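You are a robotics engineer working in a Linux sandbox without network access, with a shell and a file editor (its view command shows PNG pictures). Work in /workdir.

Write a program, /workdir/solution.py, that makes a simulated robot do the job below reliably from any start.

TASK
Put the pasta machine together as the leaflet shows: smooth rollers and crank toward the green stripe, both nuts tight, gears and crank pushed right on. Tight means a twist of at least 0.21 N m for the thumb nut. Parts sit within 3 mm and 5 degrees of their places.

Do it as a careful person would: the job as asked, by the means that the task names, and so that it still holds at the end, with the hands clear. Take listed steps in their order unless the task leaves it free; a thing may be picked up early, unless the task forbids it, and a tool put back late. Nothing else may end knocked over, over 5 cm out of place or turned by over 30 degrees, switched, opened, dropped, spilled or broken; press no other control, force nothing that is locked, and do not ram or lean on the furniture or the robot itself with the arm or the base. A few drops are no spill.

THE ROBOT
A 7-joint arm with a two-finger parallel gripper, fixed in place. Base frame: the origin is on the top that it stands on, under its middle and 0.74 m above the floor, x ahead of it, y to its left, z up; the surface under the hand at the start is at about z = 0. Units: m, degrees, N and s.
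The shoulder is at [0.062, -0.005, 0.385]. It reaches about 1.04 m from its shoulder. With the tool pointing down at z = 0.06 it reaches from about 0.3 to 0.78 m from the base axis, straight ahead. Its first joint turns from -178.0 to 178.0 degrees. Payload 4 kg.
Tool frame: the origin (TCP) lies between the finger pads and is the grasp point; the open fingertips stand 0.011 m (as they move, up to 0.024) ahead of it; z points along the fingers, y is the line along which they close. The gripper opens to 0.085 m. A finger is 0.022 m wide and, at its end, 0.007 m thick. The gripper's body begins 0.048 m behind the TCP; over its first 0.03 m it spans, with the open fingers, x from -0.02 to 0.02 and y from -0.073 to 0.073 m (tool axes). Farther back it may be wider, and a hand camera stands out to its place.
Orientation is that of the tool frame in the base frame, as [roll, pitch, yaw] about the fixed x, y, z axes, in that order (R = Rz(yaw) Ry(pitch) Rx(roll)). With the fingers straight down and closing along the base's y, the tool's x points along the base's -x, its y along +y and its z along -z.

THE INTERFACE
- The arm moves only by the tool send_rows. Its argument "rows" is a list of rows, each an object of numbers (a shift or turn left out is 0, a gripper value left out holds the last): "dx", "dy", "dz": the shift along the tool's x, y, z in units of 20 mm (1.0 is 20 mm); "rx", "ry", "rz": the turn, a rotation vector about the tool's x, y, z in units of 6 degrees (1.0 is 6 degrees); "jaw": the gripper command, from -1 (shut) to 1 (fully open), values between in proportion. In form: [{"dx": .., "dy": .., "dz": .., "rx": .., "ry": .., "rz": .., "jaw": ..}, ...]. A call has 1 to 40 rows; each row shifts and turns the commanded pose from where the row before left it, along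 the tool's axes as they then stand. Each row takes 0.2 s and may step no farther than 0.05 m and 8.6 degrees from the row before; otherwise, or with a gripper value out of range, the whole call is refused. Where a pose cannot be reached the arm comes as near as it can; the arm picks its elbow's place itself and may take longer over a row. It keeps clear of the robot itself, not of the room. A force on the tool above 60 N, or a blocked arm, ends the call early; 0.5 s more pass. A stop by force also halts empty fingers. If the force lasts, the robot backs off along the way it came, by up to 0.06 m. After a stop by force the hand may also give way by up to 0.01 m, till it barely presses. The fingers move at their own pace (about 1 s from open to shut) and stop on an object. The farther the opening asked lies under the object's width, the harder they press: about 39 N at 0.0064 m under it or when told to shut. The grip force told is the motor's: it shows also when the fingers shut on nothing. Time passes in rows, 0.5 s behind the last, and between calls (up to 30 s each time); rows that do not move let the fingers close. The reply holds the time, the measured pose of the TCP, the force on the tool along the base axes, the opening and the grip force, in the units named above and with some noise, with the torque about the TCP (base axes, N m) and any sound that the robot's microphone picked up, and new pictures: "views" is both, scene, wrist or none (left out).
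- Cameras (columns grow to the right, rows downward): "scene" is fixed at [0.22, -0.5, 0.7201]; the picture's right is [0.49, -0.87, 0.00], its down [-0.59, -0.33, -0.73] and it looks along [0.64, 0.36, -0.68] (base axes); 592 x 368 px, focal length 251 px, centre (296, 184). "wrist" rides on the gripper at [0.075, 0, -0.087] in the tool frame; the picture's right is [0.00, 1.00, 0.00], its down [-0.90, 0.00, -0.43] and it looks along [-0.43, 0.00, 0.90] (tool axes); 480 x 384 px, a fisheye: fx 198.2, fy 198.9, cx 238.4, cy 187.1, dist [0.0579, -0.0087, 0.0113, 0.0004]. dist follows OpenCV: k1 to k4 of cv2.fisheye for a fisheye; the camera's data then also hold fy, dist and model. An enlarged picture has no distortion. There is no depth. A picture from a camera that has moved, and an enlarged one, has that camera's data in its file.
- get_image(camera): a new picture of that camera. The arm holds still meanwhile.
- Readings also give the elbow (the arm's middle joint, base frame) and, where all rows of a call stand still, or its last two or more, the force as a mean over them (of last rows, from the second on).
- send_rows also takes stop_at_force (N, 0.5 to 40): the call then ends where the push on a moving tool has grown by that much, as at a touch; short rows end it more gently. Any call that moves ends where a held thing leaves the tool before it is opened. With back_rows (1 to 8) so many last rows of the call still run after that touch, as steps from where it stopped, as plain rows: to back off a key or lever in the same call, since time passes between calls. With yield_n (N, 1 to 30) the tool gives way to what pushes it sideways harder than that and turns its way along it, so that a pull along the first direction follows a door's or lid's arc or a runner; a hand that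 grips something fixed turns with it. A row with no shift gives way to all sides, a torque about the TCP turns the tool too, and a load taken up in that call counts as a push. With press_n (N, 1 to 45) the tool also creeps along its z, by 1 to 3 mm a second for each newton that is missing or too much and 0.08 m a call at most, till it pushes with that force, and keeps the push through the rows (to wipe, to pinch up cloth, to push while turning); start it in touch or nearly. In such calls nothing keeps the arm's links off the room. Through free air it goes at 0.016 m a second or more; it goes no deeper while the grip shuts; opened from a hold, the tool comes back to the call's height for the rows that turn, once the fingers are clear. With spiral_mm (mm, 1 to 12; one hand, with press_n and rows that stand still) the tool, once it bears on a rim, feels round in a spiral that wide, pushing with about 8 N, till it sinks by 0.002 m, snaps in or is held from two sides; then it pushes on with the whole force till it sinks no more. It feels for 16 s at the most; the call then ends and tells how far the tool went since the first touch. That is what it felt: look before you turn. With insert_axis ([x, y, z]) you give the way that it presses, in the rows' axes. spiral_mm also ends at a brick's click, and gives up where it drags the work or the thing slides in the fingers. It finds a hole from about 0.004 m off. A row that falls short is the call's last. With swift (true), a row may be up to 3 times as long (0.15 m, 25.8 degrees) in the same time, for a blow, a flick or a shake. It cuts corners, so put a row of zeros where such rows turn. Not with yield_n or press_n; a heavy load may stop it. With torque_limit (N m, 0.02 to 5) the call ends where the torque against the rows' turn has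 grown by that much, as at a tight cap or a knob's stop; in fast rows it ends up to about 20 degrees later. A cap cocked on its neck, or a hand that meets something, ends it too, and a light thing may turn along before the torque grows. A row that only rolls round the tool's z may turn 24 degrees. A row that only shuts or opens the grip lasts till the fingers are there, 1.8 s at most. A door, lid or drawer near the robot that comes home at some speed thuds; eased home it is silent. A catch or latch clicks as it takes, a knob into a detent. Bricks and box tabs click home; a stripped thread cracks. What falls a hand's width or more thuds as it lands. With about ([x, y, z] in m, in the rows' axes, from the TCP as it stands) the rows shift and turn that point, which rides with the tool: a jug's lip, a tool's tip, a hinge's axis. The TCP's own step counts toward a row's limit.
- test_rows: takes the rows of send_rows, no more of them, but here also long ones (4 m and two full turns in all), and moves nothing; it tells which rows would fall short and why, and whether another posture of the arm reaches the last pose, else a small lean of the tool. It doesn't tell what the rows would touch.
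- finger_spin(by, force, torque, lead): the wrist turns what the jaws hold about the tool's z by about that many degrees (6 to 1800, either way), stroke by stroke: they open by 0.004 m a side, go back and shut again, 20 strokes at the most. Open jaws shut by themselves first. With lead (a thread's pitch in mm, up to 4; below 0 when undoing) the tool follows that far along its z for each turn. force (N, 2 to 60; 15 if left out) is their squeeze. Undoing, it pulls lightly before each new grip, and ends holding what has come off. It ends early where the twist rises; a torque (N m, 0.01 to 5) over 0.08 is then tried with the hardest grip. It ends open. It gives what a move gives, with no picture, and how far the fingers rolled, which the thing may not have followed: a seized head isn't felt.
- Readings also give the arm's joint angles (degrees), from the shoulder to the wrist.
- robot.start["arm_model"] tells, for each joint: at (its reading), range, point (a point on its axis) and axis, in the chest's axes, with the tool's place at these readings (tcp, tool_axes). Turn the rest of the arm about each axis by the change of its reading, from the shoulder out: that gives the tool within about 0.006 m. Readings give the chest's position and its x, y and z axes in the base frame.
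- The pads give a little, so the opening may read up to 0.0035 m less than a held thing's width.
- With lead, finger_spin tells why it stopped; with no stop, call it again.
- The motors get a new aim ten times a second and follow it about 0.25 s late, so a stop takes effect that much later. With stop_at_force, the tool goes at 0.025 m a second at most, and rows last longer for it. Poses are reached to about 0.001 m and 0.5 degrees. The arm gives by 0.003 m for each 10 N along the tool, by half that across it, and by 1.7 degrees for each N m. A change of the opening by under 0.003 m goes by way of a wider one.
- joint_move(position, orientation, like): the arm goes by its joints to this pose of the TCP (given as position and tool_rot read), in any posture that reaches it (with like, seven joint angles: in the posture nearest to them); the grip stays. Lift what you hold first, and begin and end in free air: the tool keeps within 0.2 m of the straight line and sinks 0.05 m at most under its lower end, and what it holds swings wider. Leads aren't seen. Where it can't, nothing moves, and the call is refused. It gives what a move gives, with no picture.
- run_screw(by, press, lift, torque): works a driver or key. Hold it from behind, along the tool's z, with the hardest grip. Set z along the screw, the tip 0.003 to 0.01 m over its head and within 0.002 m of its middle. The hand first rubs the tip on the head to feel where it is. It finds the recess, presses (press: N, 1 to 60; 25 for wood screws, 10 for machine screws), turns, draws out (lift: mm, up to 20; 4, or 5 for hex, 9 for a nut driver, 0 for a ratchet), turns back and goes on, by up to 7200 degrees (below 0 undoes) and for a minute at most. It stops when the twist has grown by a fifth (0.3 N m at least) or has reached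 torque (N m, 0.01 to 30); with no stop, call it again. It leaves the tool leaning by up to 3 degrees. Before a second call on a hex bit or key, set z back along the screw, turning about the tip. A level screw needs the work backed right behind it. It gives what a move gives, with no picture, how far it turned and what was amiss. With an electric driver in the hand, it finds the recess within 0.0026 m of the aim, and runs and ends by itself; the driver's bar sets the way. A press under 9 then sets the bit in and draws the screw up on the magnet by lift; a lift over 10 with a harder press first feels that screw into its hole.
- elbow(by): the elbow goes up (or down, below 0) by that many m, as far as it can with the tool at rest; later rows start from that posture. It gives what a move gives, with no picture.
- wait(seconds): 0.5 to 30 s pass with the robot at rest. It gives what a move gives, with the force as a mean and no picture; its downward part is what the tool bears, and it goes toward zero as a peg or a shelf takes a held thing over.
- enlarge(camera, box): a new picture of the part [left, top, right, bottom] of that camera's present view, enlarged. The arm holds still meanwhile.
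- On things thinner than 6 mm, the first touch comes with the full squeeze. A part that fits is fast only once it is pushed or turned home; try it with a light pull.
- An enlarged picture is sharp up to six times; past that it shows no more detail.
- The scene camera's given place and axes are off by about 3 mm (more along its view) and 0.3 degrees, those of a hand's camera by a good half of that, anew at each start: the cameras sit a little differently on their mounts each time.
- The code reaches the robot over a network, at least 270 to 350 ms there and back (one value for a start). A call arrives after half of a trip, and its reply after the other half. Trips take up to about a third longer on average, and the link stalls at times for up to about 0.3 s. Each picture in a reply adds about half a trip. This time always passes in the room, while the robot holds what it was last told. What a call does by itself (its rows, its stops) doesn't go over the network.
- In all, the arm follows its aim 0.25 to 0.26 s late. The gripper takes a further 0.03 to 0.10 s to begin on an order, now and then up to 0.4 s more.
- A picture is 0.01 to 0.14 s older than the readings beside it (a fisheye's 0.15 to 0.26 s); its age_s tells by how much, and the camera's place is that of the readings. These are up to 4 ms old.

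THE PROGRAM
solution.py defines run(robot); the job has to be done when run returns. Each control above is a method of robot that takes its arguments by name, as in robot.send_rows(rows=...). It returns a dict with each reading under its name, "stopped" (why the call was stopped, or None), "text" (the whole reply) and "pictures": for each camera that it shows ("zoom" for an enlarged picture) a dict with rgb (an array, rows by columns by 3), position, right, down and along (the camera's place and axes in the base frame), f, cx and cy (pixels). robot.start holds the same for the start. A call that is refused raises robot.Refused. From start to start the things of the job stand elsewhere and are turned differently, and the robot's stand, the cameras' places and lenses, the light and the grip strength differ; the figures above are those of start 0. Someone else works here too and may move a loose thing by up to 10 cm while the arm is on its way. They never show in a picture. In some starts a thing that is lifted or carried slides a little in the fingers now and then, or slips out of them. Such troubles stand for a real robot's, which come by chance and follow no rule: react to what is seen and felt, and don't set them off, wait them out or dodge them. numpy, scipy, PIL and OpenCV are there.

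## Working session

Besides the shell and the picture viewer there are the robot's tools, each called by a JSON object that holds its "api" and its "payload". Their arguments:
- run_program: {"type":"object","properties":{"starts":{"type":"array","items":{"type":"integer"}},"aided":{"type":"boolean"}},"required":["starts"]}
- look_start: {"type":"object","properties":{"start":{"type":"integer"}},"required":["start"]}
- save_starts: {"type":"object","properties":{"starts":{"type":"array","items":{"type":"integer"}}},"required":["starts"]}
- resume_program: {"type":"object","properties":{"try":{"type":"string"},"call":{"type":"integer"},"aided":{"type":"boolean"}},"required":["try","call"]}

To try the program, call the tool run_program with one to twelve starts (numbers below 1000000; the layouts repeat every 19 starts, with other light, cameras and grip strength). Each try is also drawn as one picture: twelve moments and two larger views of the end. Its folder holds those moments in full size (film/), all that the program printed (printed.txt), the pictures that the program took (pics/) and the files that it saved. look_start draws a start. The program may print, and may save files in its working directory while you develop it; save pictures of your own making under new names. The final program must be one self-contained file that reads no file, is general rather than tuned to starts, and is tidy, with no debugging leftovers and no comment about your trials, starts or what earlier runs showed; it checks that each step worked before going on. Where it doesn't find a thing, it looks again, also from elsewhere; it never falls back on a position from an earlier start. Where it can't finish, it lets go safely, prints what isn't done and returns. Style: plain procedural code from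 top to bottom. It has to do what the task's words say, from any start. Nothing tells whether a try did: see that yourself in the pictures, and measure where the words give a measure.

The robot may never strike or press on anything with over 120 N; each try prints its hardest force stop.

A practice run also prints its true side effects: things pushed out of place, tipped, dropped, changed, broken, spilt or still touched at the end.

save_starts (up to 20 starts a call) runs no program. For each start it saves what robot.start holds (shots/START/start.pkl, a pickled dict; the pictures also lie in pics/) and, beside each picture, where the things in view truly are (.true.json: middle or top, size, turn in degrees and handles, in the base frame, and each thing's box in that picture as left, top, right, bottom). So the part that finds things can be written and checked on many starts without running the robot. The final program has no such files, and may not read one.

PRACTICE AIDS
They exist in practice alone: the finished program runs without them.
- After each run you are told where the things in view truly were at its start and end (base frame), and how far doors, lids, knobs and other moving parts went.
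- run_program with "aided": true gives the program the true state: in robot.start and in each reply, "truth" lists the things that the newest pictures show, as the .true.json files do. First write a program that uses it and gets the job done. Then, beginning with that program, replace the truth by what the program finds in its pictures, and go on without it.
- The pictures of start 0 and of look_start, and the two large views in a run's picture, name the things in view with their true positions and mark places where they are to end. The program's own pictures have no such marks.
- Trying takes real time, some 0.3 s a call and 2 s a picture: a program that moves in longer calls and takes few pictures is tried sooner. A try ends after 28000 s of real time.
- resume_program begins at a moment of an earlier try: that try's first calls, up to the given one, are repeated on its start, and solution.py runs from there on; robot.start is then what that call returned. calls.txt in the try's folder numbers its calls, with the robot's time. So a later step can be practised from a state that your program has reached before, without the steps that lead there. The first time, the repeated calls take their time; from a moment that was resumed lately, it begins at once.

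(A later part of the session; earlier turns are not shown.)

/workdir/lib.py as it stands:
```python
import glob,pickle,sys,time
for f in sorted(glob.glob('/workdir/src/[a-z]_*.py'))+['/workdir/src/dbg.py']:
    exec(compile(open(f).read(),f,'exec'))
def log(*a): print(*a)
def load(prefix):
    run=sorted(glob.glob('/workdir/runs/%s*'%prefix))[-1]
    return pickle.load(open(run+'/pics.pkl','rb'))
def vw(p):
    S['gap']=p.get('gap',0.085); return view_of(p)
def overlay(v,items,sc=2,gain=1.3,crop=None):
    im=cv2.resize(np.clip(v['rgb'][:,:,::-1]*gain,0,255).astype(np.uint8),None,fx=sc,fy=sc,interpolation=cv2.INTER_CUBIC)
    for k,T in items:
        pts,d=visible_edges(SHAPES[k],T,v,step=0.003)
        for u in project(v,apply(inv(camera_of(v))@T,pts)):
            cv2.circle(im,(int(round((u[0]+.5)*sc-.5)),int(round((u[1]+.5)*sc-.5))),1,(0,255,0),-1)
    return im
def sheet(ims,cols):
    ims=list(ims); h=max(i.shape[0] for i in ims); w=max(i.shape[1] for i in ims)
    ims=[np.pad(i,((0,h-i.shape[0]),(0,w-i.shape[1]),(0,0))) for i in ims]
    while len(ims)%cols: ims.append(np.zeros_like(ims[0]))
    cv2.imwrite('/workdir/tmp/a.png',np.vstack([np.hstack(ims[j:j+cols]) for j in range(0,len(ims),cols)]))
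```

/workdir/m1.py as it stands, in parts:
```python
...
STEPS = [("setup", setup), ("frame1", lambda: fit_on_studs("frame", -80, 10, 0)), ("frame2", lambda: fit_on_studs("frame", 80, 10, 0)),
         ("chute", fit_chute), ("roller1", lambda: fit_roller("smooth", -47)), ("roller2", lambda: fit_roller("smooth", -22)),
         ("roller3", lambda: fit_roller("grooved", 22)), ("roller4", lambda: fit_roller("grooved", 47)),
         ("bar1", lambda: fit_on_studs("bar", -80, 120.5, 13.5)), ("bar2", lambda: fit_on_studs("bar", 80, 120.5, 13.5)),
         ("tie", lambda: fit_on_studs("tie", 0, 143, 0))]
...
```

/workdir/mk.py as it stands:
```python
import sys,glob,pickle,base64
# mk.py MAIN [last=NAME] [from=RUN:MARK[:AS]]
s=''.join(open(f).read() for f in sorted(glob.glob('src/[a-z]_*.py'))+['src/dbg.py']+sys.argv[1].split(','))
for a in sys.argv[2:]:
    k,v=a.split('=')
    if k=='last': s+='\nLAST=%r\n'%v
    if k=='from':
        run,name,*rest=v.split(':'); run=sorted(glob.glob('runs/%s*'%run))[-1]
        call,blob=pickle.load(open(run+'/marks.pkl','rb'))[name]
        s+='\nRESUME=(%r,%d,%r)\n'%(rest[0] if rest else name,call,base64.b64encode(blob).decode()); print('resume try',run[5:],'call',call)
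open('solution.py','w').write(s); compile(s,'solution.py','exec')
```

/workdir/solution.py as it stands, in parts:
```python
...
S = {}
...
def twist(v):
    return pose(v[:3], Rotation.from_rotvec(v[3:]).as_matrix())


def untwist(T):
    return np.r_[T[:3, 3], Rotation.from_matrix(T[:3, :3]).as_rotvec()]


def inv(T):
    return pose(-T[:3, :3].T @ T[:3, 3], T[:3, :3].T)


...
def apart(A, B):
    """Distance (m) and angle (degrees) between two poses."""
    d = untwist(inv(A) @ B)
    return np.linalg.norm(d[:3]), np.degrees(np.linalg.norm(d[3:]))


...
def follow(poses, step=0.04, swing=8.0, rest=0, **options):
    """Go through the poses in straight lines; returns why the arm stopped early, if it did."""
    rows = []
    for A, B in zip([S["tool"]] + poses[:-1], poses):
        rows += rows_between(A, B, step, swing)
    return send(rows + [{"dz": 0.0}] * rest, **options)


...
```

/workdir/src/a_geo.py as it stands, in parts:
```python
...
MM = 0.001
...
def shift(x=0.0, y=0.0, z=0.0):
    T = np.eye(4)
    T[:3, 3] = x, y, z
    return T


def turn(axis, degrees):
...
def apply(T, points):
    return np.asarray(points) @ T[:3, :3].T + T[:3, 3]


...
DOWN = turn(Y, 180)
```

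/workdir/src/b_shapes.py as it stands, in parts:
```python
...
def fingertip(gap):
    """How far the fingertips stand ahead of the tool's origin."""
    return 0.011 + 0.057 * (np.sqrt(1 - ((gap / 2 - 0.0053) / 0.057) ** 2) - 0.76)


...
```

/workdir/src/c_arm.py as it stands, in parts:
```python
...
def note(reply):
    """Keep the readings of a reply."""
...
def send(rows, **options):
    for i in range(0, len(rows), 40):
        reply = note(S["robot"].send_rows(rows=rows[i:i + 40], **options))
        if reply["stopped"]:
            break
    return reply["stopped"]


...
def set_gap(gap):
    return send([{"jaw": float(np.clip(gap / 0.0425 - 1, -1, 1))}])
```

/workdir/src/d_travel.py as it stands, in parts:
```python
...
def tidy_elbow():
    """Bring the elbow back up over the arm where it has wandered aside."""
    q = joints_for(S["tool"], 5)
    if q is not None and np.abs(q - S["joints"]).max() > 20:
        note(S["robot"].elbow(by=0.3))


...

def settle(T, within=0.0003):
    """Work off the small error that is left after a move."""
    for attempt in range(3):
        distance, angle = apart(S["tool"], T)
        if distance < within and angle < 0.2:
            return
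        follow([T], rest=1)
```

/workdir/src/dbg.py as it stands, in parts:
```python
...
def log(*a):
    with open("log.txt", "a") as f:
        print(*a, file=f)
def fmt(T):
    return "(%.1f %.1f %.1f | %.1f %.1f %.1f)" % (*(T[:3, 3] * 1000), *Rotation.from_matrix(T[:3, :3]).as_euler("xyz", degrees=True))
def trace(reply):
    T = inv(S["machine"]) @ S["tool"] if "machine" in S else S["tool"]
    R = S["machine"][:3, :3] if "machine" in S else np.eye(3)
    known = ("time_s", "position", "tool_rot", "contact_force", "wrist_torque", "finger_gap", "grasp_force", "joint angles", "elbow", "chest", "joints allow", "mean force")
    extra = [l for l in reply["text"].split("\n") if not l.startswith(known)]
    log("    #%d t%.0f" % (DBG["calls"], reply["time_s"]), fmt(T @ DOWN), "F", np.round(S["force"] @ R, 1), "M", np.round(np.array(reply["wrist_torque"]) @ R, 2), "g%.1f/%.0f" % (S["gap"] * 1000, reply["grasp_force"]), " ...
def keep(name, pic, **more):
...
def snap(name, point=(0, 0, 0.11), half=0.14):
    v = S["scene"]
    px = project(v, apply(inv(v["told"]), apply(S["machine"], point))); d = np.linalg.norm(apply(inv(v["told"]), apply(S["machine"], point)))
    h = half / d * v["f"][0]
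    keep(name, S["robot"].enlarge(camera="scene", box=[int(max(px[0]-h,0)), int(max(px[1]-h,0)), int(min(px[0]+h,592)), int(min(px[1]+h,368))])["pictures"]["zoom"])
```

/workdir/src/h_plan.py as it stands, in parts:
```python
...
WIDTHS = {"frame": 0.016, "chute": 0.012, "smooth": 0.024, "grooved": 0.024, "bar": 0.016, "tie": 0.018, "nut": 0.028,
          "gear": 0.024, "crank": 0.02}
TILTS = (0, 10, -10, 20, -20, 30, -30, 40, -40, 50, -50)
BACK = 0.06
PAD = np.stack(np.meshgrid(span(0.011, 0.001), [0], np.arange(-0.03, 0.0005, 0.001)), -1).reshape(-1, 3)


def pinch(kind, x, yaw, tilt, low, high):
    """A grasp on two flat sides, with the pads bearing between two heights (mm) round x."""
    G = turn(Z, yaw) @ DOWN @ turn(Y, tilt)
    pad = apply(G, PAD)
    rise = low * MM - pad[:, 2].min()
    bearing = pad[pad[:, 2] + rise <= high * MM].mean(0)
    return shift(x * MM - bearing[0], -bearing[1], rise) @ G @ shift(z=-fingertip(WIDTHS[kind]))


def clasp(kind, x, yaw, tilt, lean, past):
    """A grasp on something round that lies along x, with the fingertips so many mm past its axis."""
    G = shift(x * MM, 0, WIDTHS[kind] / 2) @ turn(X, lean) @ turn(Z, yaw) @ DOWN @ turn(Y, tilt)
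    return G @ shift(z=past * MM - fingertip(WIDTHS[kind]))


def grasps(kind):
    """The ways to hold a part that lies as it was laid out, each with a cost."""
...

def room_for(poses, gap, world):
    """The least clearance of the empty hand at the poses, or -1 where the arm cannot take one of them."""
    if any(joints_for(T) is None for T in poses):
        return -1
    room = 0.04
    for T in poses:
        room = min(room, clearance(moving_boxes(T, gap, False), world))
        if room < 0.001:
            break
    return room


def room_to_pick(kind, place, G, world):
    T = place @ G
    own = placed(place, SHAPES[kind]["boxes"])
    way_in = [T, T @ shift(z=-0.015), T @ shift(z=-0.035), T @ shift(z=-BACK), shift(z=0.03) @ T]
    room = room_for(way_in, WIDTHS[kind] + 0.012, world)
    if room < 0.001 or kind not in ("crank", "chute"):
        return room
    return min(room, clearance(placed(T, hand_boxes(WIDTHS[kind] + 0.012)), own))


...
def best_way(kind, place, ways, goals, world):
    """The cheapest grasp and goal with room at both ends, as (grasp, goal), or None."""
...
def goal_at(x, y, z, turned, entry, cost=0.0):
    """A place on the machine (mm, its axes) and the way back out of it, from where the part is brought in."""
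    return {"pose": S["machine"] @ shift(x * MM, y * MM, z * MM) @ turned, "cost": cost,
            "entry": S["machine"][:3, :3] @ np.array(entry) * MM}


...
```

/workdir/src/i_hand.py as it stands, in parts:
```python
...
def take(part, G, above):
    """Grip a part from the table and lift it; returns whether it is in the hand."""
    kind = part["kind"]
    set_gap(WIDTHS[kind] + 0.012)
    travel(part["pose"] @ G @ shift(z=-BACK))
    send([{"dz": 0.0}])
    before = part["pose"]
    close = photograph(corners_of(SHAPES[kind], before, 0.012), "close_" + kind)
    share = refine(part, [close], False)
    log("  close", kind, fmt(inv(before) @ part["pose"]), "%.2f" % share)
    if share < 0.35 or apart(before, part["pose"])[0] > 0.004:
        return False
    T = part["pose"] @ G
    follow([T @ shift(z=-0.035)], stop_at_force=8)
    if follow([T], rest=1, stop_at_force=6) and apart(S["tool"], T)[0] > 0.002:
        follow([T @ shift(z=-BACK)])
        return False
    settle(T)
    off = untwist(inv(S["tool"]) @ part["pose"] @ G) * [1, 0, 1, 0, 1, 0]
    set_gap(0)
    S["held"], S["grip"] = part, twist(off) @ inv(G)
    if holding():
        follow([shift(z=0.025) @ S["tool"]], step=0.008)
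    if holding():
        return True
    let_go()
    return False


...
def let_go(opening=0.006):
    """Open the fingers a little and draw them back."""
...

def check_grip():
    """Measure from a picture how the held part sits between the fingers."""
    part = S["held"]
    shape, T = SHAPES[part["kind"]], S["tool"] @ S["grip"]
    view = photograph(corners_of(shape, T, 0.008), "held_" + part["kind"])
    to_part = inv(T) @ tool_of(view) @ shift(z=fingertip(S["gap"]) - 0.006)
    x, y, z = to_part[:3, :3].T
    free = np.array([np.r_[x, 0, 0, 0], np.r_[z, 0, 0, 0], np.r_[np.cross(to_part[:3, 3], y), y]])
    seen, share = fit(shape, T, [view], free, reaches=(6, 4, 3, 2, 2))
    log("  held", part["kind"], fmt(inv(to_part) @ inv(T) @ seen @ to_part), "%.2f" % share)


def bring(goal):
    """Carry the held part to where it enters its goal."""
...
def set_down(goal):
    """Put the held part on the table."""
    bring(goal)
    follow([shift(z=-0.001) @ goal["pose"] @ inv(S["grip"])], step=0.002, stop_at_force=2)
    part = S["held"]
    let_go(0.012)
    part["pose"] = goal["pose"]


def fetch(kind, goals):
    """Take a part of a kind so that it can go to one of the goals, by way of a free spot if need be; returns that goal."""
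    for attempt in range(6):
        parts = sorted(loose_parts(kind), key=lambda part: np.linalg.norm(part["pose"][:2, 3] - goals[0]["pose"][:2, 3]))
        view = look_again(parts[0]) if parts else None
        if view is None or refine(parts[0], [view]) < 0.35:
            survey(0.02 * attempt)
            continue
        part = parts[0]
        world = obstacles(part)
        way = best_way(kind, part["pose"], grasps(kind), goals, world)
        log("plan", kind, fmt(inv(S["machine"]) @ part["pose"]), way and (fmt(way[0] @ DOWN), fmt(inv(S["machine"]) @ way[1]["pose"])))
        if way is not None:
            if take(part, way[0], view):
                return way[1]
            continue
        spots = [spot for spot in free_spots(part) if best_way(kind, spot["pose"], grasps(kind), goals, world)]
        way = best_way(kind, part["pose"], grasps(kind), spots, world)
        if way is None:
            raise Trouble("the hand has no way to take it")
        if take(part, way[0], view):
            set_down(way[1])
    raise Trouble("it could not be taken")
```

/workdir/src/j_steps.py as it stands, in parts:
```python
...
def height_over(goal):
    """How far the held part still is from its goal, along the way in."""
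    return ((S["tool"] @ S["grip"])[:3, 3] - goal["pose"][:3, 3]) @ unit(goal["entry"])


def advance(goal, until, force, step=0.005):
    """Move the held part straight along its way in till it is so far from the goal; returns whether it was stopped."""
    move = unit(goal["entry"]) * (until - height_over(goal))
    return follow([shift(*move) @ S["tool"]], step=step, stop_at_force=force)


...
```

{"api": "run_program", "payload": {"starts": [3], "aided": true}}

```text
start 3: the program ran to its end; ended at 228 s after 122 calls; force stops 0; side effects: none; picture: runs/009_start3/film.png
truly, at the start (base frame, m): side frame middle [0.617, -0.245, 0.062], turned 132.0 degrees; bearing bar middle [0.693, -0.309, 0.011], turned 172.0 degrees; side frame middle [0.398, 0.001, 0.062], turned 152.0 degrees; bearing bar middle [0.412, -0.175, 0.011], turned 28.0 degrees; pasta chute middle [0.631, -0.477, 0.031], turned -17.0 degrees; smooth roller middle [0.884, -0.158, 0.012], turned 42.0 degrees; roller gear middle [0.726, -0.076, 0.007], turned -44.0 degrees; smooth roller middle [0.841, -0.195, 0.012], turned 44.0 degrees; roller gear middle [0.676, 0.028, 0.007], turned 137.0 degrees; grooved roller middle [0.473, 0.27, 0.012], turned 48.0 degrees; roller gear middle [0.718, 0.048, 0.007], turned -22.0 degrees; grooved roller middle [0.452, 0.201, 0.012], turned 44.0 degrees; roller gear middle [0.587, 0.158, 0.007], turned 139.0 degrees; tie bar middle [0.59, 0.009, 0.005], turned 137.0 degrees; roller crank middle [0.272, 0.027, 0.01], turned 132.0 degrees; thumb nut middle [0.707, -0.131, 0.007], turned -48.0 degrees
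truly, at the end (base frame, m): side frame middle [0.598, -0.151, 0.072], turned -45.0 degrees; bearing bar middle [0.693, -0.309, 0.011], turned 172.0 degrees; side frame middle [0.484, -0.039, 0.072], turned 135.0 degrees; bearing bar middle [0.412, -0.175, 0.011], turned 28.0 degrees; pasta chute middle [0.542, -0.097, 0.041], turned -45.0 degrees; smooth roller middle [0.884, -0.158, 0.012], turned 42.0 degrees; roller gear middle [0.726, -0.076, 0.007], turned -44.0 degrees; smooth roller middle [0.841, -0.195, 0.012], turned 44.0 degrees; roller gear middle [0.676, 0.028, 0.007], turned 137.0 degrees; grooved roller middle [0.473, 0.27, 0.012], turned 48.0 degrees; roller gear middle [0.718, 0.048, 0.007], turned -22.0 degrees; grooved roller middle [0.452, 0.201, 0.012], turned 44.0 degrees; roller gear middle [0.587, 0.158, 0.007], turned 139.0 degrees; tie bar middle [0.59, 0.009, 0.005], turned 137.0 degrees; roller crank middle [0.272, 0.027, 0.01], turned 132.0 degrees; thumb nut middle [0.707, -0.131, 0.007], turned -48.0 degrees
```

```bash
cd /workdir; sed -n '/MARK frame1/,$p' runs/009_start3/log.txt | cut -c1-260; tail -3 runs/009_start3/calls.txt
```

```text
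== MARK frame1 call 48 real 78
    #49 t88 (-138.5 125.2 293.3 | -0.1 -0.1 75.2) F [-0.4 -0.2  0.2] M [-0.01  0.05  0.02] g85.1/0 q -25 40 10 70 -7 71 65
   still nut 0.81
   still frame 0.73
   still bar 0.61
plan frame (-159.3 52.3 0.0 | 0.0 0.0 177.4) ('(0.0 0.0 124.6 | 0.0 -0.0 90.0)', '(-80.0 -0.0 10.0 | 0.0 0.0 0.0)')
    #51 t91 (-138.7 125.3 293.0 | -0.2 -0.1 75.2) F [ 0.3 -0.4  0.2] M [-0.01 -0.02  0.02] g27.6/0 q -25 40 10 70 -7 71 65
    #52 t97 (-160.1 51.9 185.3 | -0.1 0.1 -92.8) F [ 0.6 -0.5 -0.7] M [-0.01 -0.01  0.03] g27.6/0 q -3 58 46 68 -41 70 -89
    #53 t98 (-160.1 51.9 185.4 | -0.1 0.0 -92.8) F [-0.5 -0.5  0.4] M [ 0.01 -0.01  0.02] g27.6/0 q -3 58 46 68 -41 70 -89
  close frame (-0.3 0.1 0.0 | 0.0 0.0 -0.0) 0.90
    #55 t100 (-159.3 51.8 159.4 | -0.0 0.1 -92.8) F [ 0.3 -0.  -0.5] M [-0.01  0.02 -0.02] g27.6/0 q -3 60 46 69 -42 68 -88
    #56 t103 (-158.4 52.5 124.4 | -0.1 0.1 -92.8) F [ 0.5 -0.4 -0.2] M [-0.01  0.01  0.  ] g27.6/0 q -3 63 45 70 -44 64 -87
    #57 t104 (-158.5 52.4 124.8 | -0.1 0.0 -92.3) F [ 0.4 -0.7  0.6] M [-0.   -0.03 -0.03] g27.6/0 q -3 62 45 70 -44 64 -86
    #58 t105 (-159.8 51.6 124.7 | -0.1 -0.5 -92.8) F [ 0.7 -0.  -0.5] M [-0.01  0.   -0.02] g27.6/0 q -4 62 45 70 -44 64 -86
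    #59 t106 (-159.3 52.8 123.8 | 0.2 0.4 -92.8) F [ 0.1 -0.2  0. ] M [0.01 0.04 0.01] g27.6/0 q -3 63 45 70 -44 65 -87
    #60 t108 (-159.4 52.8 124.0 | 0.2 0.3 -92.8) F [-0.6  0.2 -0.1] M [ 0.02  0.01 -0.01] g16.2/34 q -3 63 45 69 -44 65 -87
    #61 t109 (-159.0 52.8 149.2 | 0.2 0.4 -92.7) F [ 0.4 -0.8 -3.7] M [-0.02  0.02  0.01] g16.2/34 q -3 61 46 69 -42 67 -88
    #62 t111 (-159.1 52.8 149.0 | 0.2 0.3 -92.8) F [ 0.1  0.1 -3.1] M [-0.01 -0.01  0.  ] g16.2/34 q -14 56 20 68 -19 60 -102 out of reach, approached as far as the arm can: row 1
    #63 t119 (-79.9 0.3 301.6 | 0.1 0.5 90.0) F [-0.5 -0.2 -3.7] M [ 0.01 -0.01 -0.04] g16.2/34 q -26 40 -20 71 13 71 52
    #64 t120 (-79.9 0.3 301.5 | 0.0 0.5 90.0) F [-0.3 -0.1 -3.7] M [-0.02  0.01  0.02] g16.2/34 q -26 40 -20 71 13 71 52
  held frame (1.1 0.0 -0.2 | 0.0 0.1 -0.0) 0.67
    #66 t122 (-79.9 -0.9 302.3 | 0.0 0.5 90.0) F [-0.8  0.1 -3.4] M [-0.02 -0.01  0.  ] g16.2/34 q -26 40 -20 70 13 71 52
    #67 t123 (-79.9 -0.9 302.3 | 0.0 0.5 90.0) F [-0.2  0.5 -4.4] M [-0.01  0.03  0.  ] g16.2/33 q -26 40 -20 70 13 71 52
    #68 t124 (-80.1 0.1 301.2 | 0.0 0.0 90.0) F [-0.1 -0.4 -3. ] M [0.02 0.02 0.03] g16.2/34 q -26 40 -19 70 13 72 52
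    #69 t126 (-80.3 -0.8 287.6 | 0.0 0.0 90.0) F [-0.3 -0.7 -4.7] M [-0.01  0.01  0.01] g16.2/34 q -26 41 -19 72 13 70 52
    #70 t133 (-80.4 -0.4 133.9 | 0.0 0.1 90.0) F [-0.4  4.4  1.8] M [-0.11  0.    0.02] g16.2/34 q -25 52 -16 81 16 49 49
  seat frame (-0.4 0.7 0.1 | 0.3 0.0 0.0)
    #71 t135 (-80.4 -0.5 134.0 | 0.1 0.1 90.0) F [ 0.4  0.1 -0.2] M [ 0.01 -0.02 -0.01] g21.3/0 q -25 52 -16 81 16 49 49
    #72 t137 (-80.1 -0.9 172.5 | 0.1 0.2 90.0) F [1.1 0.1 0.3] M [ 0.01 -0.01 -0.01] g21.3/0 q -25 48 -17 80 16 54 50
== MARK frame2 call 73 real 126
    #74 t141 (168.8 107.8 293.0 | -0.1 -0.2 90.0) F [0.3 0.1 0.3] M [0.   0.01 0.  ] g21.3/0 q -32 8 -23 122 4 51 51
   still nut 0.83
   still crank 0.75
   still frame 0.72
plan frame (169.5 33.1 0.0 | 0.0 0.0 17.0) ('(0.0 0.0 124.6 | 0.0 -0.0 90.0)', '(80.0 -0.0 10.0 | 0.0 0.0 0.0)')
    #76 t143 (168.9 107.9 293.0 | -0.2 -0.2 90.0) F [-0.2  0.6  1. ] M [-0.01  0.03  0.01] g27.4/0 q -32 8 -23 122 4 51 51
    #77 t144 (168.9 107.9 293.0 | -0.2 -0.2 90.0) F [-0.2  0.4 -0.2] M [-0.01  0.    0.01] g27.4/0 q -32 8 -23 122 4 51 51 out of reach, approached as far as the arm can: row 1
    #78 t146 (170.4 33.0 184.4 | 0.2 -0.1 106.7) F [-0.3  0.3  0.1] M [ 0.03 -0.    0.03] g27.4/0 q -16 27 -22 124 19 32 42
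    #79 t147 (170.2 33.0 184.5 | 0.2 -0.1 106.7) F [ 0.6 -0.1  0.8] M [-0.01 -0.04  0.02] g27.4/0 q -16 27 -22 124 19 32 42
  close frame (-0.4 0.1 0.0 | 0.0 0.0 0.0) 0.90
    #81 t150 (169.4 32.8 159.5 | -0.4 0.1 107.2) F [-0.1 -1.1  0.6] M [-0.01  0.06 -0.01] g27.4/0 q -15 31 -20 125 21 28 41
    #82 t152 (169.1 33.0 124.9 | 0.1 -0.1 107.2) F [-1.3 -0.1 -0.3] M [ 0.01 -0.01 -0.01] g27.4/0 q -10 36 -14 127 25 20 38
    #83 t153 (169.1 33.0 125.0 | 0.1 -0.1 107.2) F [ 0.2 -0.2 -0.3] M [0.   0.03 0.01] g27.4/0 q -10 36 -14 127 25 20 38
    #84 t155 (168.3 33.2 123.8 | 0.3 0.4 106.7) F [-0.4 -0.3 -0.5] M [ 0.01 -0.02  0.  ] g27.4/0 q -11 36 -14 127 25 20 38
    #85 t156 (168.7 32.8 125.2 | -0.3 0.1 107.2) F [ 0.9  0.6 -1. ] M [ 0.01  0.04 -0.03] g27.4/0 q -11 36 -15 126 24 21 38
    #86 t157 (168.8 32.8 125.1 | -0.4 0.1 107.2) F [-0.4  0.4  0.3] M [-0.   -0.03 -0.04] g15.8/34 q -11 36 -15 126 24 21 38
    #87 t159 (168.7 33.6 149.5 | -0.3 0.1 107.2) F [ 0.7 -0.1 -3.2] M [ 0.02 -0.01  0.01] g15.8/34 q -14 32 -18 126 22 26 40
    #88 t160 (168.7 33.3 149.2 | -0.4 0.1 107.2) F [-0.6  0.1 -3.6] M [0.01 0.01 0.01] g15.8/34 q -4 31 -4 126 5 24 58 out of reach, approached as far as the arm can: row 1
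    #89 t164 (80.1 -0.3 303.8 | 0.3 -0.1 89.9) F [-0.4  0.4 -4.3] M [0. 0. 0.] g15.8/34 q -7 22 -3 99 2 59 49
    #90 t165 (80.2 -0.3 303.8 | 0.2 -0.1 89.9) F [ 0.3  0.4 -4.5] M [0.04 0.04 0.04] g15.8/34 q -7 22 -3 99 2 59 49
  held frame (0.3 -0.0 -0.1 | -0.0 0.0 -0.0) 0.79
    #92 t167 (80.1 -0.4 302.6 | 0.2 -0.1 89.9) F [ 0.8  0.8 -3.6] M [-0.03  0.01 -0.03] g15.8/34 q -7 22 -3 99 2 59 49
    #93 t168 (79.7 -0.6 303.6 | -0.2 0.4 89.9) F [-0.6 -0.9 -3.7] M [-0.01 -0.03 -0.05] g15.8/34 q -8 22 -3 99 1 59 50
    #94 t169 (79.9 -0.7 303.4 | 0.2 -0.1 89.9) F [-0.4 -0.4 -3.2] M [ 0.    0.01 -0.03] g15.8/34 q -7 22 -3 99 2 59 49
    #95 t172 (80.7 0.1 289.3 | 0.2 -0.1 89.9) F [ 0.5  0.1 -3. ] M [-0.01 -0.01  0.  ] g15.8/34 q -7 23 -3 101 2 56 49
    #96 t179 (79.6 -0.1 135.2 | 0.1 -0.1 89.9) F [-0.4  0.4  2.4] M [ 0.01 -0.03  0.05] g15.8/34 q -7 39 -2 110 3 31 47
  seat frame (-0.6 0.6 -0.0 | 0.2 0.1 -0.1)
    #97 t181 (79.9 0.1 135.2 | 0.2 -0.1 89.9) F [ 1.1 -0.6 -0.5] M [-0.01 -0.03  0.04] g21.7/0 q -7 39 -2 110 3 31 47
    #98 t182 (79.8 -0.0 173.5 | 0.2 0.0 89.9) F [0.3 0.7 0.1] M [-0.03 -0.01  0.01] g21.7/0 q -7 34 -3 109 3 37 47
== MARK chute call 99 real 165
    #100 t188 (-280.2 259.0 290.3 | -0.3 -0.1 45.0) F [-0.3  0.3 -0.6] M [-0.03  0.    0.01] g21.7/0 q -43 63 6 22 -6 95 46
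   still chute 0.68
plan chute (-332.9 206.5 0.0 | 0.0 0.0 28.1) ('(-9.4 0.0 73.2 | 0.0 10.0 0.0)', '(0.0 0.0 10.0 | 0.0 0.0 0.0)')
    #102 t190 (-280.2 258.8 290.4 | -0.2 -0.1 45.1) F [ 0.   0.8 -1.3] M [-0.04  0.01  0.01] g23.8/0 q -43 63 6 22 -6 95 46
    #103 t193 (-332.9 207.9 132.6 | 0.3 10.1 28.1) F [ 0.7 -0.1 -0.3] M [-0.01  0.01 -0.01] g23.8/0 q -40 69 6 39 -11 63 29
    #104 t194 (-332.9 207.9 133.0 | 0.3 10.1 28.2) F [0.4 0.3 0.1] M [-0.03 -0.01  0.  ] g23.8/0 q -40 69 6 39 -11 63 29
  close chute (0.2 0.2 0.0 | 0.0 0.0 -0.2) 0.76
    #106 t196 (-335.8 204.7 107.1 | -0.4 9.9 27.5) F [ 0.7 -0.3  0.2] M [0.01 0.02 0.02] g23.8/0 q -40 72 6 37 -11 63 28
    #107 t199 (-340.5 202.9 72.5 | 0.2 9.9 27.6) F [0.3 0.8 0.1] M [ 0.03 -0.03  0.01] g23.8/0 q -40 76 6 35 -11 60 28
    #108 t200 (-341.1 202.4 73.2 | -0.2 10.2 28.0) F [ 1.1  0.9 -0.4] M [-0.03  0.03  0.  ] g23.8/0 q -40 76 6 35 -11 60 29
    #109 t201 (-341.8 201.9 73.4 | 0.2 10.0 28.1) F [ 0.4 -0.4  0. ] M [-0.   -0.01 -0.03] g23.8/0 q -40 76 6 35 -11 61 29
    #110 t202 (-340.9 201.9 73.6 | 0.2 10.0 27.6) F [0.4 0.1 0. ] M [ 0.01 -0.03  0.  ] g23.8/0 q -40 76 6 35 -11 60 28
    #111 t204 (-341.0 202.0 73.6 | 0.2 10.0 27.6) F [-0.2  0.4  0.1] M [ 0.02 -0.05 -0.05] g12.1/34 q -40 76 6 35 -11 60 28
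    #112 t206 (-341.7 201.9 98.6 | 0.2 10.0 27.6) F [ 0.5 -0.1 -2.5] M [-0.04  0.02 -0.02] g12.1/34 q -40 74 6 35 -11 63 28
    #113 t211 (-10.1 0.4 255.2 | 0.0 9.7 0.1) F [ 0.8  0.1 -1.5] M [ 0.    0.   -0.04] g12.1/34 q 4 30 19 99 -6 45 -30
    #114 t212 (-10.3 0.4 255.2 | 0.0 9.7 0.1) F [-0.3  0.  -1.7] M [0.01 0.02 0.03] g12.1/34 q 4 30 19 99 -6 45 -30
  held chute (-0.2 0.0 1.2 | 0.0 -1.2 -0.0) 0.70
    #116 t214 (-9.1 -0.9 253.8 | 0.1 10.2 -0.3) F [-0.8  0.4 -1.3] M [ 0.01  0.02 -0.02] g12.1/33 q 5 30 19 99 -5 44 -31
    #117 t215 (-9.1 0.2 253.5 | -0.4 10.2 0.1) F [ 0.4 -0.3 -1. ] M [-0.04  0.02 -0.01] g12.1/34 q 5 30 19 100 -6 43 -30
    #118 t217 (-9.3 0.1 253.9 | 0.0 9.7 0.1) F [ 0.4  0.5 -1.4] M [-0.01  0.    0.  ] g12.1/34 q 4 30 19 99 -6 44 -30
    #119 t225 (-10.7 0.4 83.4 | 0.0 9.8 0.1) F [-0.1  0.   0.5] M [ 0.04  0.08 -0.02] g12.1/34 q 0 48 13 105 -11 20 -27 stopped in row 35: the force on the tool changed by as much as was asked; the commanded pose now lies on the row's line, as far along as the
  seat chute (-1.1 0.4 -0.2 | 0.0 -0.2 0.1)
    #120 t226 (-10.7 0.4 83.4 | 0.0 9.8 0.1) F [0.4 1.  0.2] M [-0.02  0.01  0.  ] g18.7/0 q 0 48 13 105 -11 20 -27
    #121 t228 (-3.9 0.7 123.1 | 0.0 9.8 0.1) F [-0.4  1.1  0.4] M [ 0.03 -0.01 -0.01] g18.7/0 q 2 43 15 106 -10 24 -28
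== MARK end call 122 real 206
120 226.0 s send_rows
121 227.7 s send_rows
122 227.9 s enlarge
```

```bash
cd /workdir
python3 - <<'E'
s=open('src/d_travel.py').read()
a=s.index("def settle")
s=s[:a]+'''def settle(T):
    """Work off the error that is left after a move, where it is more than the joints' play."""
    for attempt in range(2):
        distance, angle = apart(S["tool"], T)
        if distance < 0.0008 and angle < 0.6:
            return
        follow([S["tool"] @ twist(untwist(inv(S["tool"]) @ T) * 0.7)], rest=1)
'''
s=s.replace('np.abs(q - S["joints"]).max() > 20','np.abs(q - S["joints"]).max() > 25')
open('src/d_travel.py','w').write(s)
s=open('src/i_hand.py').read()
s=s.replace("    settle(T)\n    off","    off")
open('src/i_hand.py','w').write(s)
s=open('src/dbg.py').read()
s=s.replace('''if not l.startswith(known)]''','''if not l.startswith(known)]
    extra = [l.replace("the force on the tool changed by as much as was asked", "FORCE").split("; the commanded pose")[0].replace("out of reach, approached as far as the arm can", "short") for l in extra]''')
open('src/dbg.py','w').write(s)
E
python3 mk.py m1.py from=009_start3:end:roller1
cat > show.py <<'E'
exec(open('lib.py').read())
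import fnmatch
# show.py RUN cols scale pattern... : pictures with the held part / named kind overlaid
P=load(sys.argv[1]); S['mount']=P['info']['mount']; S['machine']=P['info']['machine']
ims=[]
for pat in sys.argv[4:]:
  for n,p in P.items():
    if not fnmatch.fnmatch(n,pat) or n=='info': continue
    v=vw(p); items=[]
    if '_held' in n: items=[(p['held'],p['tool']@p['grip'])]
    if '_close' in n or '_check' in n: items=[(q['kind'],q['pose']) for q in p['parts'] if q['kind']==n.split('_')[-1]]
    im=overlay(v,items,float(sys.argv[3])); cv2.putText(im,n,(5,15),0,0.5,(0,255,255),1); ims.append(im)
sheet(ims,int(sys.argv[2]))
E
python3 show.py 009_start3 3 1 '*held*' '*close*'
```

```text
resume try 009_start3 call 122
```

{"api": "resume_program", "payload": {"try": "009_start3", "call": 122, "aided": true}}

```text
start 3: the program ran to its end; ended at 459 s after 115 calls; force stops 0; side effects: none; picture: runs/010_start3/film.png
truly, at the start (base frame, m): side frame middle [0.617, -0.245, 0.062], turned 132.0 degrees; bearing bar middle [0.693, -0.309, 0.011], turned 172.0 degrees; side frame middle [0.398, 0.001, 0.062], turned 152.0 degrees; bearing bar middle [0.412, -0.175, 0.011], turned 28.0 degrees; pasta chute middle [0.631, -0.477, 0.031], turned -17.0 degrees; smooth roller middle [0.884, -0.158, 0.012], turned 42.0 degrees; roller gear middle [0.726, -0.076, 0.007], turned -44.0 degrees; smooth roller middle [0.841, -0.195, 0.012], turned 44.0 degrees; roller gear middle [0.676, 0.028, 0.007], turned 137.0 degrees; grooved roller middle [0.473, 0.27, 0.012], turned 48.0 degrees; roller gear middle [0.718, 0.048, 0.007], turned -22.0 degrees; grooved roller middle [0.452, 0.201, 0.012], turned 44.0 degrees; roller gear middle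 [0.587, 0.158, 0.007], turned 139.0 degrees; tie bar middle [0.59, 0.009, 0.005], turned 137.0 degrees; roller crank middle [0.272, 0.027, 0.01], turned 132.0 degrees; thumb nut middle [0.707, -0.131, 0.007], turned -48.0 degrees
truly, at the end (base frame, m): side frame middle [0.598, -0.151, 0.072], turned -45.0 degrees; bearing bar middle [0.597, -0.151, 0.132], turned 135.0 degrees; side frame middle [0.484, -0.039, 0.072], turned 135.0 degrees; bearing bar middle [0.484, -0.038, 0.132], turned -45.0 degrees; pasta chute middle [0.542, -0.097, 0.041], turned -45.0 degrees; smooth roller middle [0.557, -0.08, 0.115], turned 45.0 degrees; roller gear middle [0.726, -0.076, 0.007], turned -44.0 degrees; smooth roller middle [0.574, -0.062, 0.115], turned 45.0 degrees; roller gear middle [0.676, 0.028, 0.007], turned 137.0 degrees; grooved roller middle [0.509, -0.128, 0.115], turned 45.0 degrees; roller gear middle [0.718, 0.048, 0.007], turned -22.0 degrees; grooved roller middle [0.525, -0.111, 0.115], turned 45.0 degrees; roller gear middle [0.587, 0.158, 0.007], turned 139.0 degrees; tie bar middle [0.59, 0.009, 0.005], turned 137.0 degrees; roller crank middle [0.272, 0.027, 0.01], turned 132.0 degrees; thumb nut middle [0.707, -0.131, 0.007], turned -48.0 degrees
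TROUBLE tie Trouble('the hand has no way to take it')
```

View /workdir/tmp/a.png

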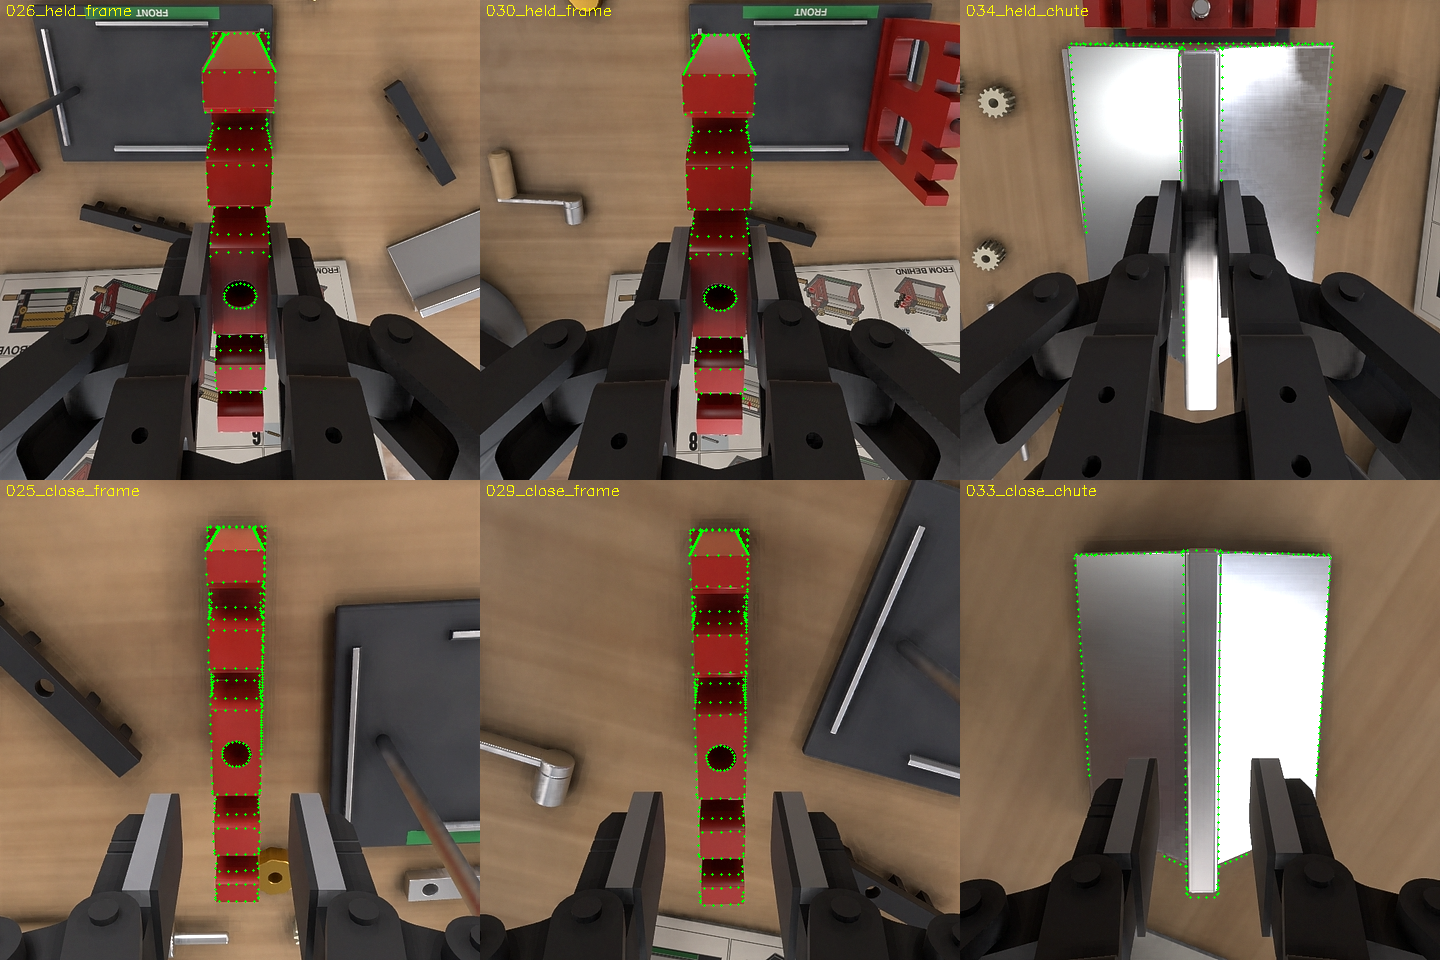

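```bash
cd /workdir && cat > lg.sh <<'E'
#!/bin/bash
# lg.sh RUN [from-mark] : log without routine motion lines
f=$(ls -d runs/$1* | tail -1)/log.txt
sed -n "/MARK ${2:-}/,\$p" $f | grep -v "^   still" | awk '/^    #/ { if ($0 ~ /stopped|went|refus|spiral|click|thud|sound|crack|fell|slid/) print; next } {print}' | cut -c1-${W:-230}
E
chmod +x lg.sh; ./lg.sh 010_start3; grep -B2 seat runs/010_start3/log.txt | cut -c1-130
```

```text
== MARK roller1 call 122 real 174
plan smooth (-281.7 -141.5 0.0 | 0.0 0.0 178.8) ('(-6.3 0.0 29.2 | 0.0 20.0 180.0)', '(0.0 -47.0 103.0 | 0.0 0.0 180.0)')
  close smooth (0.2 -0.1 0.0 | 0.0 0.0 0.1) 0.75
  held smooth (-0.1 -0.0 1.9 | 0.0 -0.4 -0.0) 0.87
  seat smooth (-0.4 -0.2 0.2 | -0.1 0.0 0.2)
== MARK roller2 call 140 real 207
plan smooth (-287.2 -198.0 0.0 | 0.0 0.0 177.1) ('(-10.1 0.0 29.6 | 0.0 -30.0 0.0)', '(0.0 -31.8 114.1 | -55.0 0.0 0.0)')
  close smooth (0.3 0.3 0.0 | 0.0 0.0 -0.2) 0.67
  held smooth (0.3 -0.0 -0.3 | 0.0 0.0 -0.0) 0.48
  seat smooth (-0.3 1.2 -0.8 | 0.0 -0.0 0.2)
== MARK roller3 call 159 real 252
plan grooved (272.2 -146.9 0.0 | 0.0 0.0 -1.2) ('(-0.0 0.0 30.3 | 0.0 -0.0 0.0)', '(0.0 17.9 103.7 | -20.0 0.0 -0.0)')
  close grooved (-0.3 -0.1 0.0 | 0.0 0.0 -0.1) 0.69
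  held grooved (0.3 0.0 2.3 | 0.0 -1.0 -0.0) 0.83
  seat grooved (0.1 -0.1 0.5 | -0.2 0.1 0.2)
== MARK roller4 call 177 real 292
plan grooved (306.3 -211.1 0.0 | 0.0 0.0 2.7) ('(-0.0 0.0 32.3 | 0.0 -0.0 0.0)', '(-0.0 38.5 109.5 | -45.0 0.0 0.0)')
  close grooved (-0.5 -0.1 0.0 | 0.0 0.0 0.2) 0.69
  held grooved (-0.4 0.0 2.8 | 0.0 -0.8 0.0) 0.83
  seat grooved (-0.8 0.2 0.3 | -0.1 -0.1 -0.1)
== MARK bar1 call 196 real 330
plan bar (-258.6 43.8 0.0 | 0.0 0.0 36.8) ('(-0.0 -0.0 39.4 | 0.0 -0.0 90.0)', '(-80.0 -0.0 120.5 | 0.0 0.0 0.0)')
  close bar (-0.2 0.3 0.0 | 0.0 0.0 0.0) 0.88
  held bar (-0.2 -0.0 1.1 | -0.0 0.1 0.0) 0.85
  seat bar (0.2 0.0 0.3 | -0.2 0.0 0.1)
== MARK bar2 call 214 real 367
plan bar (35.7 147.9 0.0 | 0.0 0.0 72.9) ('(0.0 0.0 39.4 | 0.0 -0.0 -90.0)', '(80.0 -0.0 120.5 | 0.0 0.0 0.0)')
  close bar (-0.2 0.5 0.0 | 0.0 0.0 -0.0) 0.91
  held bar (-0.8 0.0 2.1 | -0.0 -0.3 -0.0) 0.47
  seat bar (-0.2 -0.1 0.4 | -0.3 0.1 0.1)
== MARK tie call 234 real 409
plan tie (39.5 -108.5 0.0 | 0.0 0.0 1.7) None
TROUBLE Traceback (most recent call last):
  File "solution.py", line 1390, in run
    step()
    ~~~~^^
  File "solution.py", line 1376, in <lambda>
    ("tie", lambda: fit_on_studs("tie", 0, 143, 0))]
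                    ~~~~~~~~~~~~^^^^^^^^^^^^^^^^^^
  File "solution.py", line 1291, in fit_on_studs
    goal = fetch(kind, [goal_at(x, 0, z, turned, (0, 0, STUD_TOP + 8 - z)) for turned in BOTH_WAYS])
  File "solution.py", line 1250, in fetch
    raise Trouble("the hand has no way to take it")
<run_path>.Trouble: the hand has no way to take it

    #136 t254 (6.7 -47.4 174.2 | 0.1 19.8 0.2) F [ 0.4  0.4 -2. ] M [-0.02 -0.04  0.03] g23.7/34 q 19 38 25 108 -4 22 -43
    #137 t258 (6.8 -46.8 132.0 | 0.1 20.0 0.2) F [-0.  -0.7  0.5] M [0.04 0.11 0.13] g23.7/34 q 18 44 23 110 -5 16 -43
  seat smooth (-0.4 -0.2 0.2 | -0.1 0.0 0.2)
--
  held smooth (0.3 -0.0 -0.3 | 0.0 0.0 -0.0) 0.48
    #156 t303 (-10.2 -7.2 129.9 | -58.7 -16.6 25.5) F [-0.4 -0.1 -1.8] M [0.03 0.04 0.  ] g23.7/34 q -46 70 -13 75 -39 75 33
  seat smooth (-0.3 1.2 -0.8 | 0.0 -0.0 0.2)
--
    #173 t336 (-0.4 28.2 174.1 | -20.1 0.2 0.0) F [-0.  -0.6 -2. ] M [ 0.03 -0.01  0.02] g23.4/34 q -28 37 -2 109 -35 33 11
    #174 t340 (-0.1 28.5 132.8 | -20.2 0.1 0.1) F [ 1.3 -0.4  1.6] M [-0.   -0.06  0.04] g23.4/33 q -30 42 -5 110 -37 27 15
  seat grooved (0.1 -0.1 0.5 | -0.2 0.1 0.2)
--
    #192 t375 (-0.9 61.3 171.5 | -45.1 -0.1 0.0) F [ 1.2 -0.2 -3.1] M [0.04 0.01 0.01] g23.6/34 q -52 45 -9 114 -65 44 59
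    #193 t378 (-0.6 61.8 132.4 | -45.1 -0.2 0.1) F [-0.4  1.1 -2.4] M [ 0.03 -0.01  0.08] g23.6/34 q -53 51 -10 114 -68 41 65
  seat grooved (-0.8 0.2 0.3 | -0.1 -0.1 -0.1)
--
    #210 t411 (-79.4 0.3 188.2 | 0.0 0.0 90.0) F [-0.3 -0.7 -0.2] M [-0.03 -0.03  0.01] g15.8/34 q -13 46 4 80 -4 55 64
    #211 t413 (-79.8 -0.0 159.7 | 0.0 0.0 90.1) F [0.  0.4 3.8] M [ 0.07 -0.04 -0.01] g15.8/34 q -13 48 4 81 -4 51 64
  seat bar (0.2 0.0 0.3 | -0.2 0.0 0.1)
--
    #230 t448 (80.4 0.1 189.0 | -0.1 0.2 -90.0) F [ 0.1  0.3 -1.3] M [0.   0.01 0.03] g15.9/33 q 19 36 36 109 -29 45 -103
    #231 t450 (79.9 -0.2 160.3 | -0.1 0.0 -89.9) F [0.4 0.8 3.2] M [-0.08  0.01  0.  ] g15.9/34 q 17 39 33 110 -32 40 -100
  seat bar (-0.2 -0.1 0.4 | -0.3 0.1 0.1)
```

```bash
cd /workdir && python3 - <<'E'
s=open('src/h_plan.py').read()
a=s.index("def pinch"); b=s.index("def clasp")
s=s[:a]+'''def pinch(kind, x, yaw, tilt, low, high, lean=0):
    """A grasp on two flat sides, with the pads bearing between two heights (mm) round x."""
    G = turn(Z, yaw) @ turn(X, lean) @ DOWN @ turn(Y, tilt)
    pad = apply(G, PAD)
    rise = low * MM - pad[:, 2].min() + abs(G[2, 1]) * ((WIDTHS[kind] + OPEN) / 2 + 0.007)
    bearing = pad[pad[:, 2] + rise <= max(high * MM, pad[:, 2].min() + rise)].mean(0)
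    return shift(x * MM - bearing[0], -bearing[1], rise) @ G @ shift(z=-fingertip(WIDTHS[kind]))


'''+s[b:]
s=s.replace("BACK = 0.06\n","BACK, OPEN = 0.06, 0.008\n").replace("WIDTHS[kind] + 0.012","WIDTHS[kind] + OPEN")
s=s.replace('''def room_for(poses''','''def leaning_grasps(kind):
    """Ways to hold a flat part by its edges, leaning away from what stands by it; good for shifting it only."""
    sides = {"tie": (0, 1.3, 10), "bar": (90, 10, 22.5), "frame": (90, 100, 124), "chute": (0, 47, 62)}
    if kind not in sides:
        return []
    turned, low, high = sides[kind]
    return [(40 + 3 * abs(lean) + abs(tilt), pinch(kind, 0, yaw + turned, tilt, low, high, lean))
            for lean in (7, -7, 11, -11, 15, -15) for tilt in TILTS[:7] for yaw in (0, 180)]


def room_for(poses''')
open('src/h_plan.py','w').write(s)
s=open('src/i_hand.py').read()
s=s.replace("set_gap(WIDTHS[kind] + 0.012)","set_gap(WIDTHS[kind] + OPEN)").replace("let_go(0.012)","let_go(OPEN)")
s=s.replace('way = best_way(kind, part["pose"], grasps(kind), spots, world)','way = best_way(kind, part["pose"], grasps(kind) + leaning_grasps(kind), spots, world)\n        log("stage", way and (fmt(way[0] @ DOWN), fmt(inv(S["machine"]) @ way[1]["pose"])))')
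s=s.replace('''    follow([shift(z=-0.001) @ goal["pose"] @ inv(S["grip"])], step=0.002, stop_at_force=2)''','''    follow([shift(z=0.004) @ goal["pose"] @ inv(S["grip"])], step=0.005, stop_at_force=4)
    follow([shift(z=-0.0005) @ goal["pose"] @ inv(S["grip"])], step=0.001, stop_at_force=2)''')
s=s.replace('''def check_grip():''','''def check_grip():''')
open('src/i_hand.py','w').write(s)
E
cat > x1.py <<'E'


def nut_get():
    goals = [goal_at(-80, 0, 153, turn(Z, yaw), (0, 0, 25)) for yaw in range(0, 360, 30)]
    goal = S["goal"] = fetch("nut", goals)
    bring(goal)
    advance(goal, 0.005, 4, 0.001)
    log("nut over", height_over(goal))

def nut_turn():
    goal = S["goal"]
    q = S["joints"][6]
    sign = 1
    for k in range(6):
        if abs(S["joints"][6]) > 140: break
        send([{"rz": 2.0}] * 4, press_n=4)
        log("nut over", height_over(goal))
    snap("nut")
    for k in range(4):
        r = note(S["robot"].finger_spin(by=720, force=20, torque=0.3, lead=1.25))
        log("nut over", height_over(goal), r["stopped"])
        snap("nut")

STEPS += [("nut_get", nut_get), ("nut_turn", nut_turn)]
E
python3 mk.py m1.py,x1.py from=010_start3:tie
```

```text
resume try 010_start3 call 234
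```

{"api": "resume_program", "payload": {"try": "010_start3", "call": 234, "aided": true}}

```text
start 3: the program ran to its end; ended at 483 s after 14 calls; force stops 0; side effects: none; picture: runs/011_start3/film.png
truly, at the start (base frame, m): side frame middle [0.617, -0.245, 0.062], turned 132.0 degrees; bearing bar middle [0.693, -0.309, 0.011], turned 172.0 degrees; side frame middle [0.398, 0.001, 0.062], turned 152.0 degrees; bearing bar middle [0.412, -0.175, 0.011], turned 28.0 degrees; pasta chute middle [0.631, -0.477, 0.031], turned -17.0 degrees; smooth roller middle [0.884, -0.158, 0.012], turned 42.0 degrees; roller gear middle [0.726, -0.076, 0.007], turned -44.0 degrees; smooth roller middle [0.841, -0.195, 0.012], turned 44.0 degrees; roller gear middle [0.676, 0.028, 0.007], turned 137.0 degrees; grooved roller middle [0.473, 0.27, 0.012], turned 48.0 degrees; roller gear middle [0.718, 0.048, 0.007], turned -22.0 degrees; grooved roller middle [0.452, 0.201, 0.012], turned 44.0 degrees; roller gear middle [0.587, 0.158, 0.007], turned 139.0 degrees; tie bar middle [0.59, 0.009, 0.005], turned 137.0 degrees; roller crank middle [0.272, 0.027, 0.01], turned 132.0 degrees; thumb nut middle [0.707, -0.131, 0.007], turned -48.0 degrees
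truly, at the end (base frame, m): side frame middle [0.598, -0.151, 0.072], turned -45.0 degrees; bearing bar middle [0.597, -0.151, 0.132], turned 135.0 degrees; side frame middle [0.484, -0.039, 0.072], turned 135.0 degrees; bearing bar middle [0.484, -0.038, 0.132], turned -45.0 degrees; pasta chute middle [0.542, -0.097, 0.041], turned -45.0 degrees; smooth roller middle [0.557, -0.08, 0.115], turned 45.0 degrees; roller gear middle [0.726, -0.076, 0.007], turned -44.0 degrees; smooth roller middle [0.574, -0.062, 0.115], turned 45.0 degrees; roller gear middle [0.676, 0.028, 0.007], turned 137.0 degrees; grooved roller middle [0.509, -0.128, 0.115], turned 45.0 degrees; roller gear middle [0.718, 0.048, 0.007], turned -22.0 degrees; grooved roller middle [0.525, -0.111, 0.115], turned 45.0 degrees; roller gear middle [0.587, 0.158, 0.007], turned 139.0 degrees; tie bar middle [0.588, 0.006, 0.005], turned 137.0 degrees; roller crank middle [0.272, 0.027, 0.01], turned 132.0 degrees; thumb nut middle [0.707, -0.131, 0.007], turned -48.0 degrees
TROUBLE tie Trouble('the hand has no way to take it')
```

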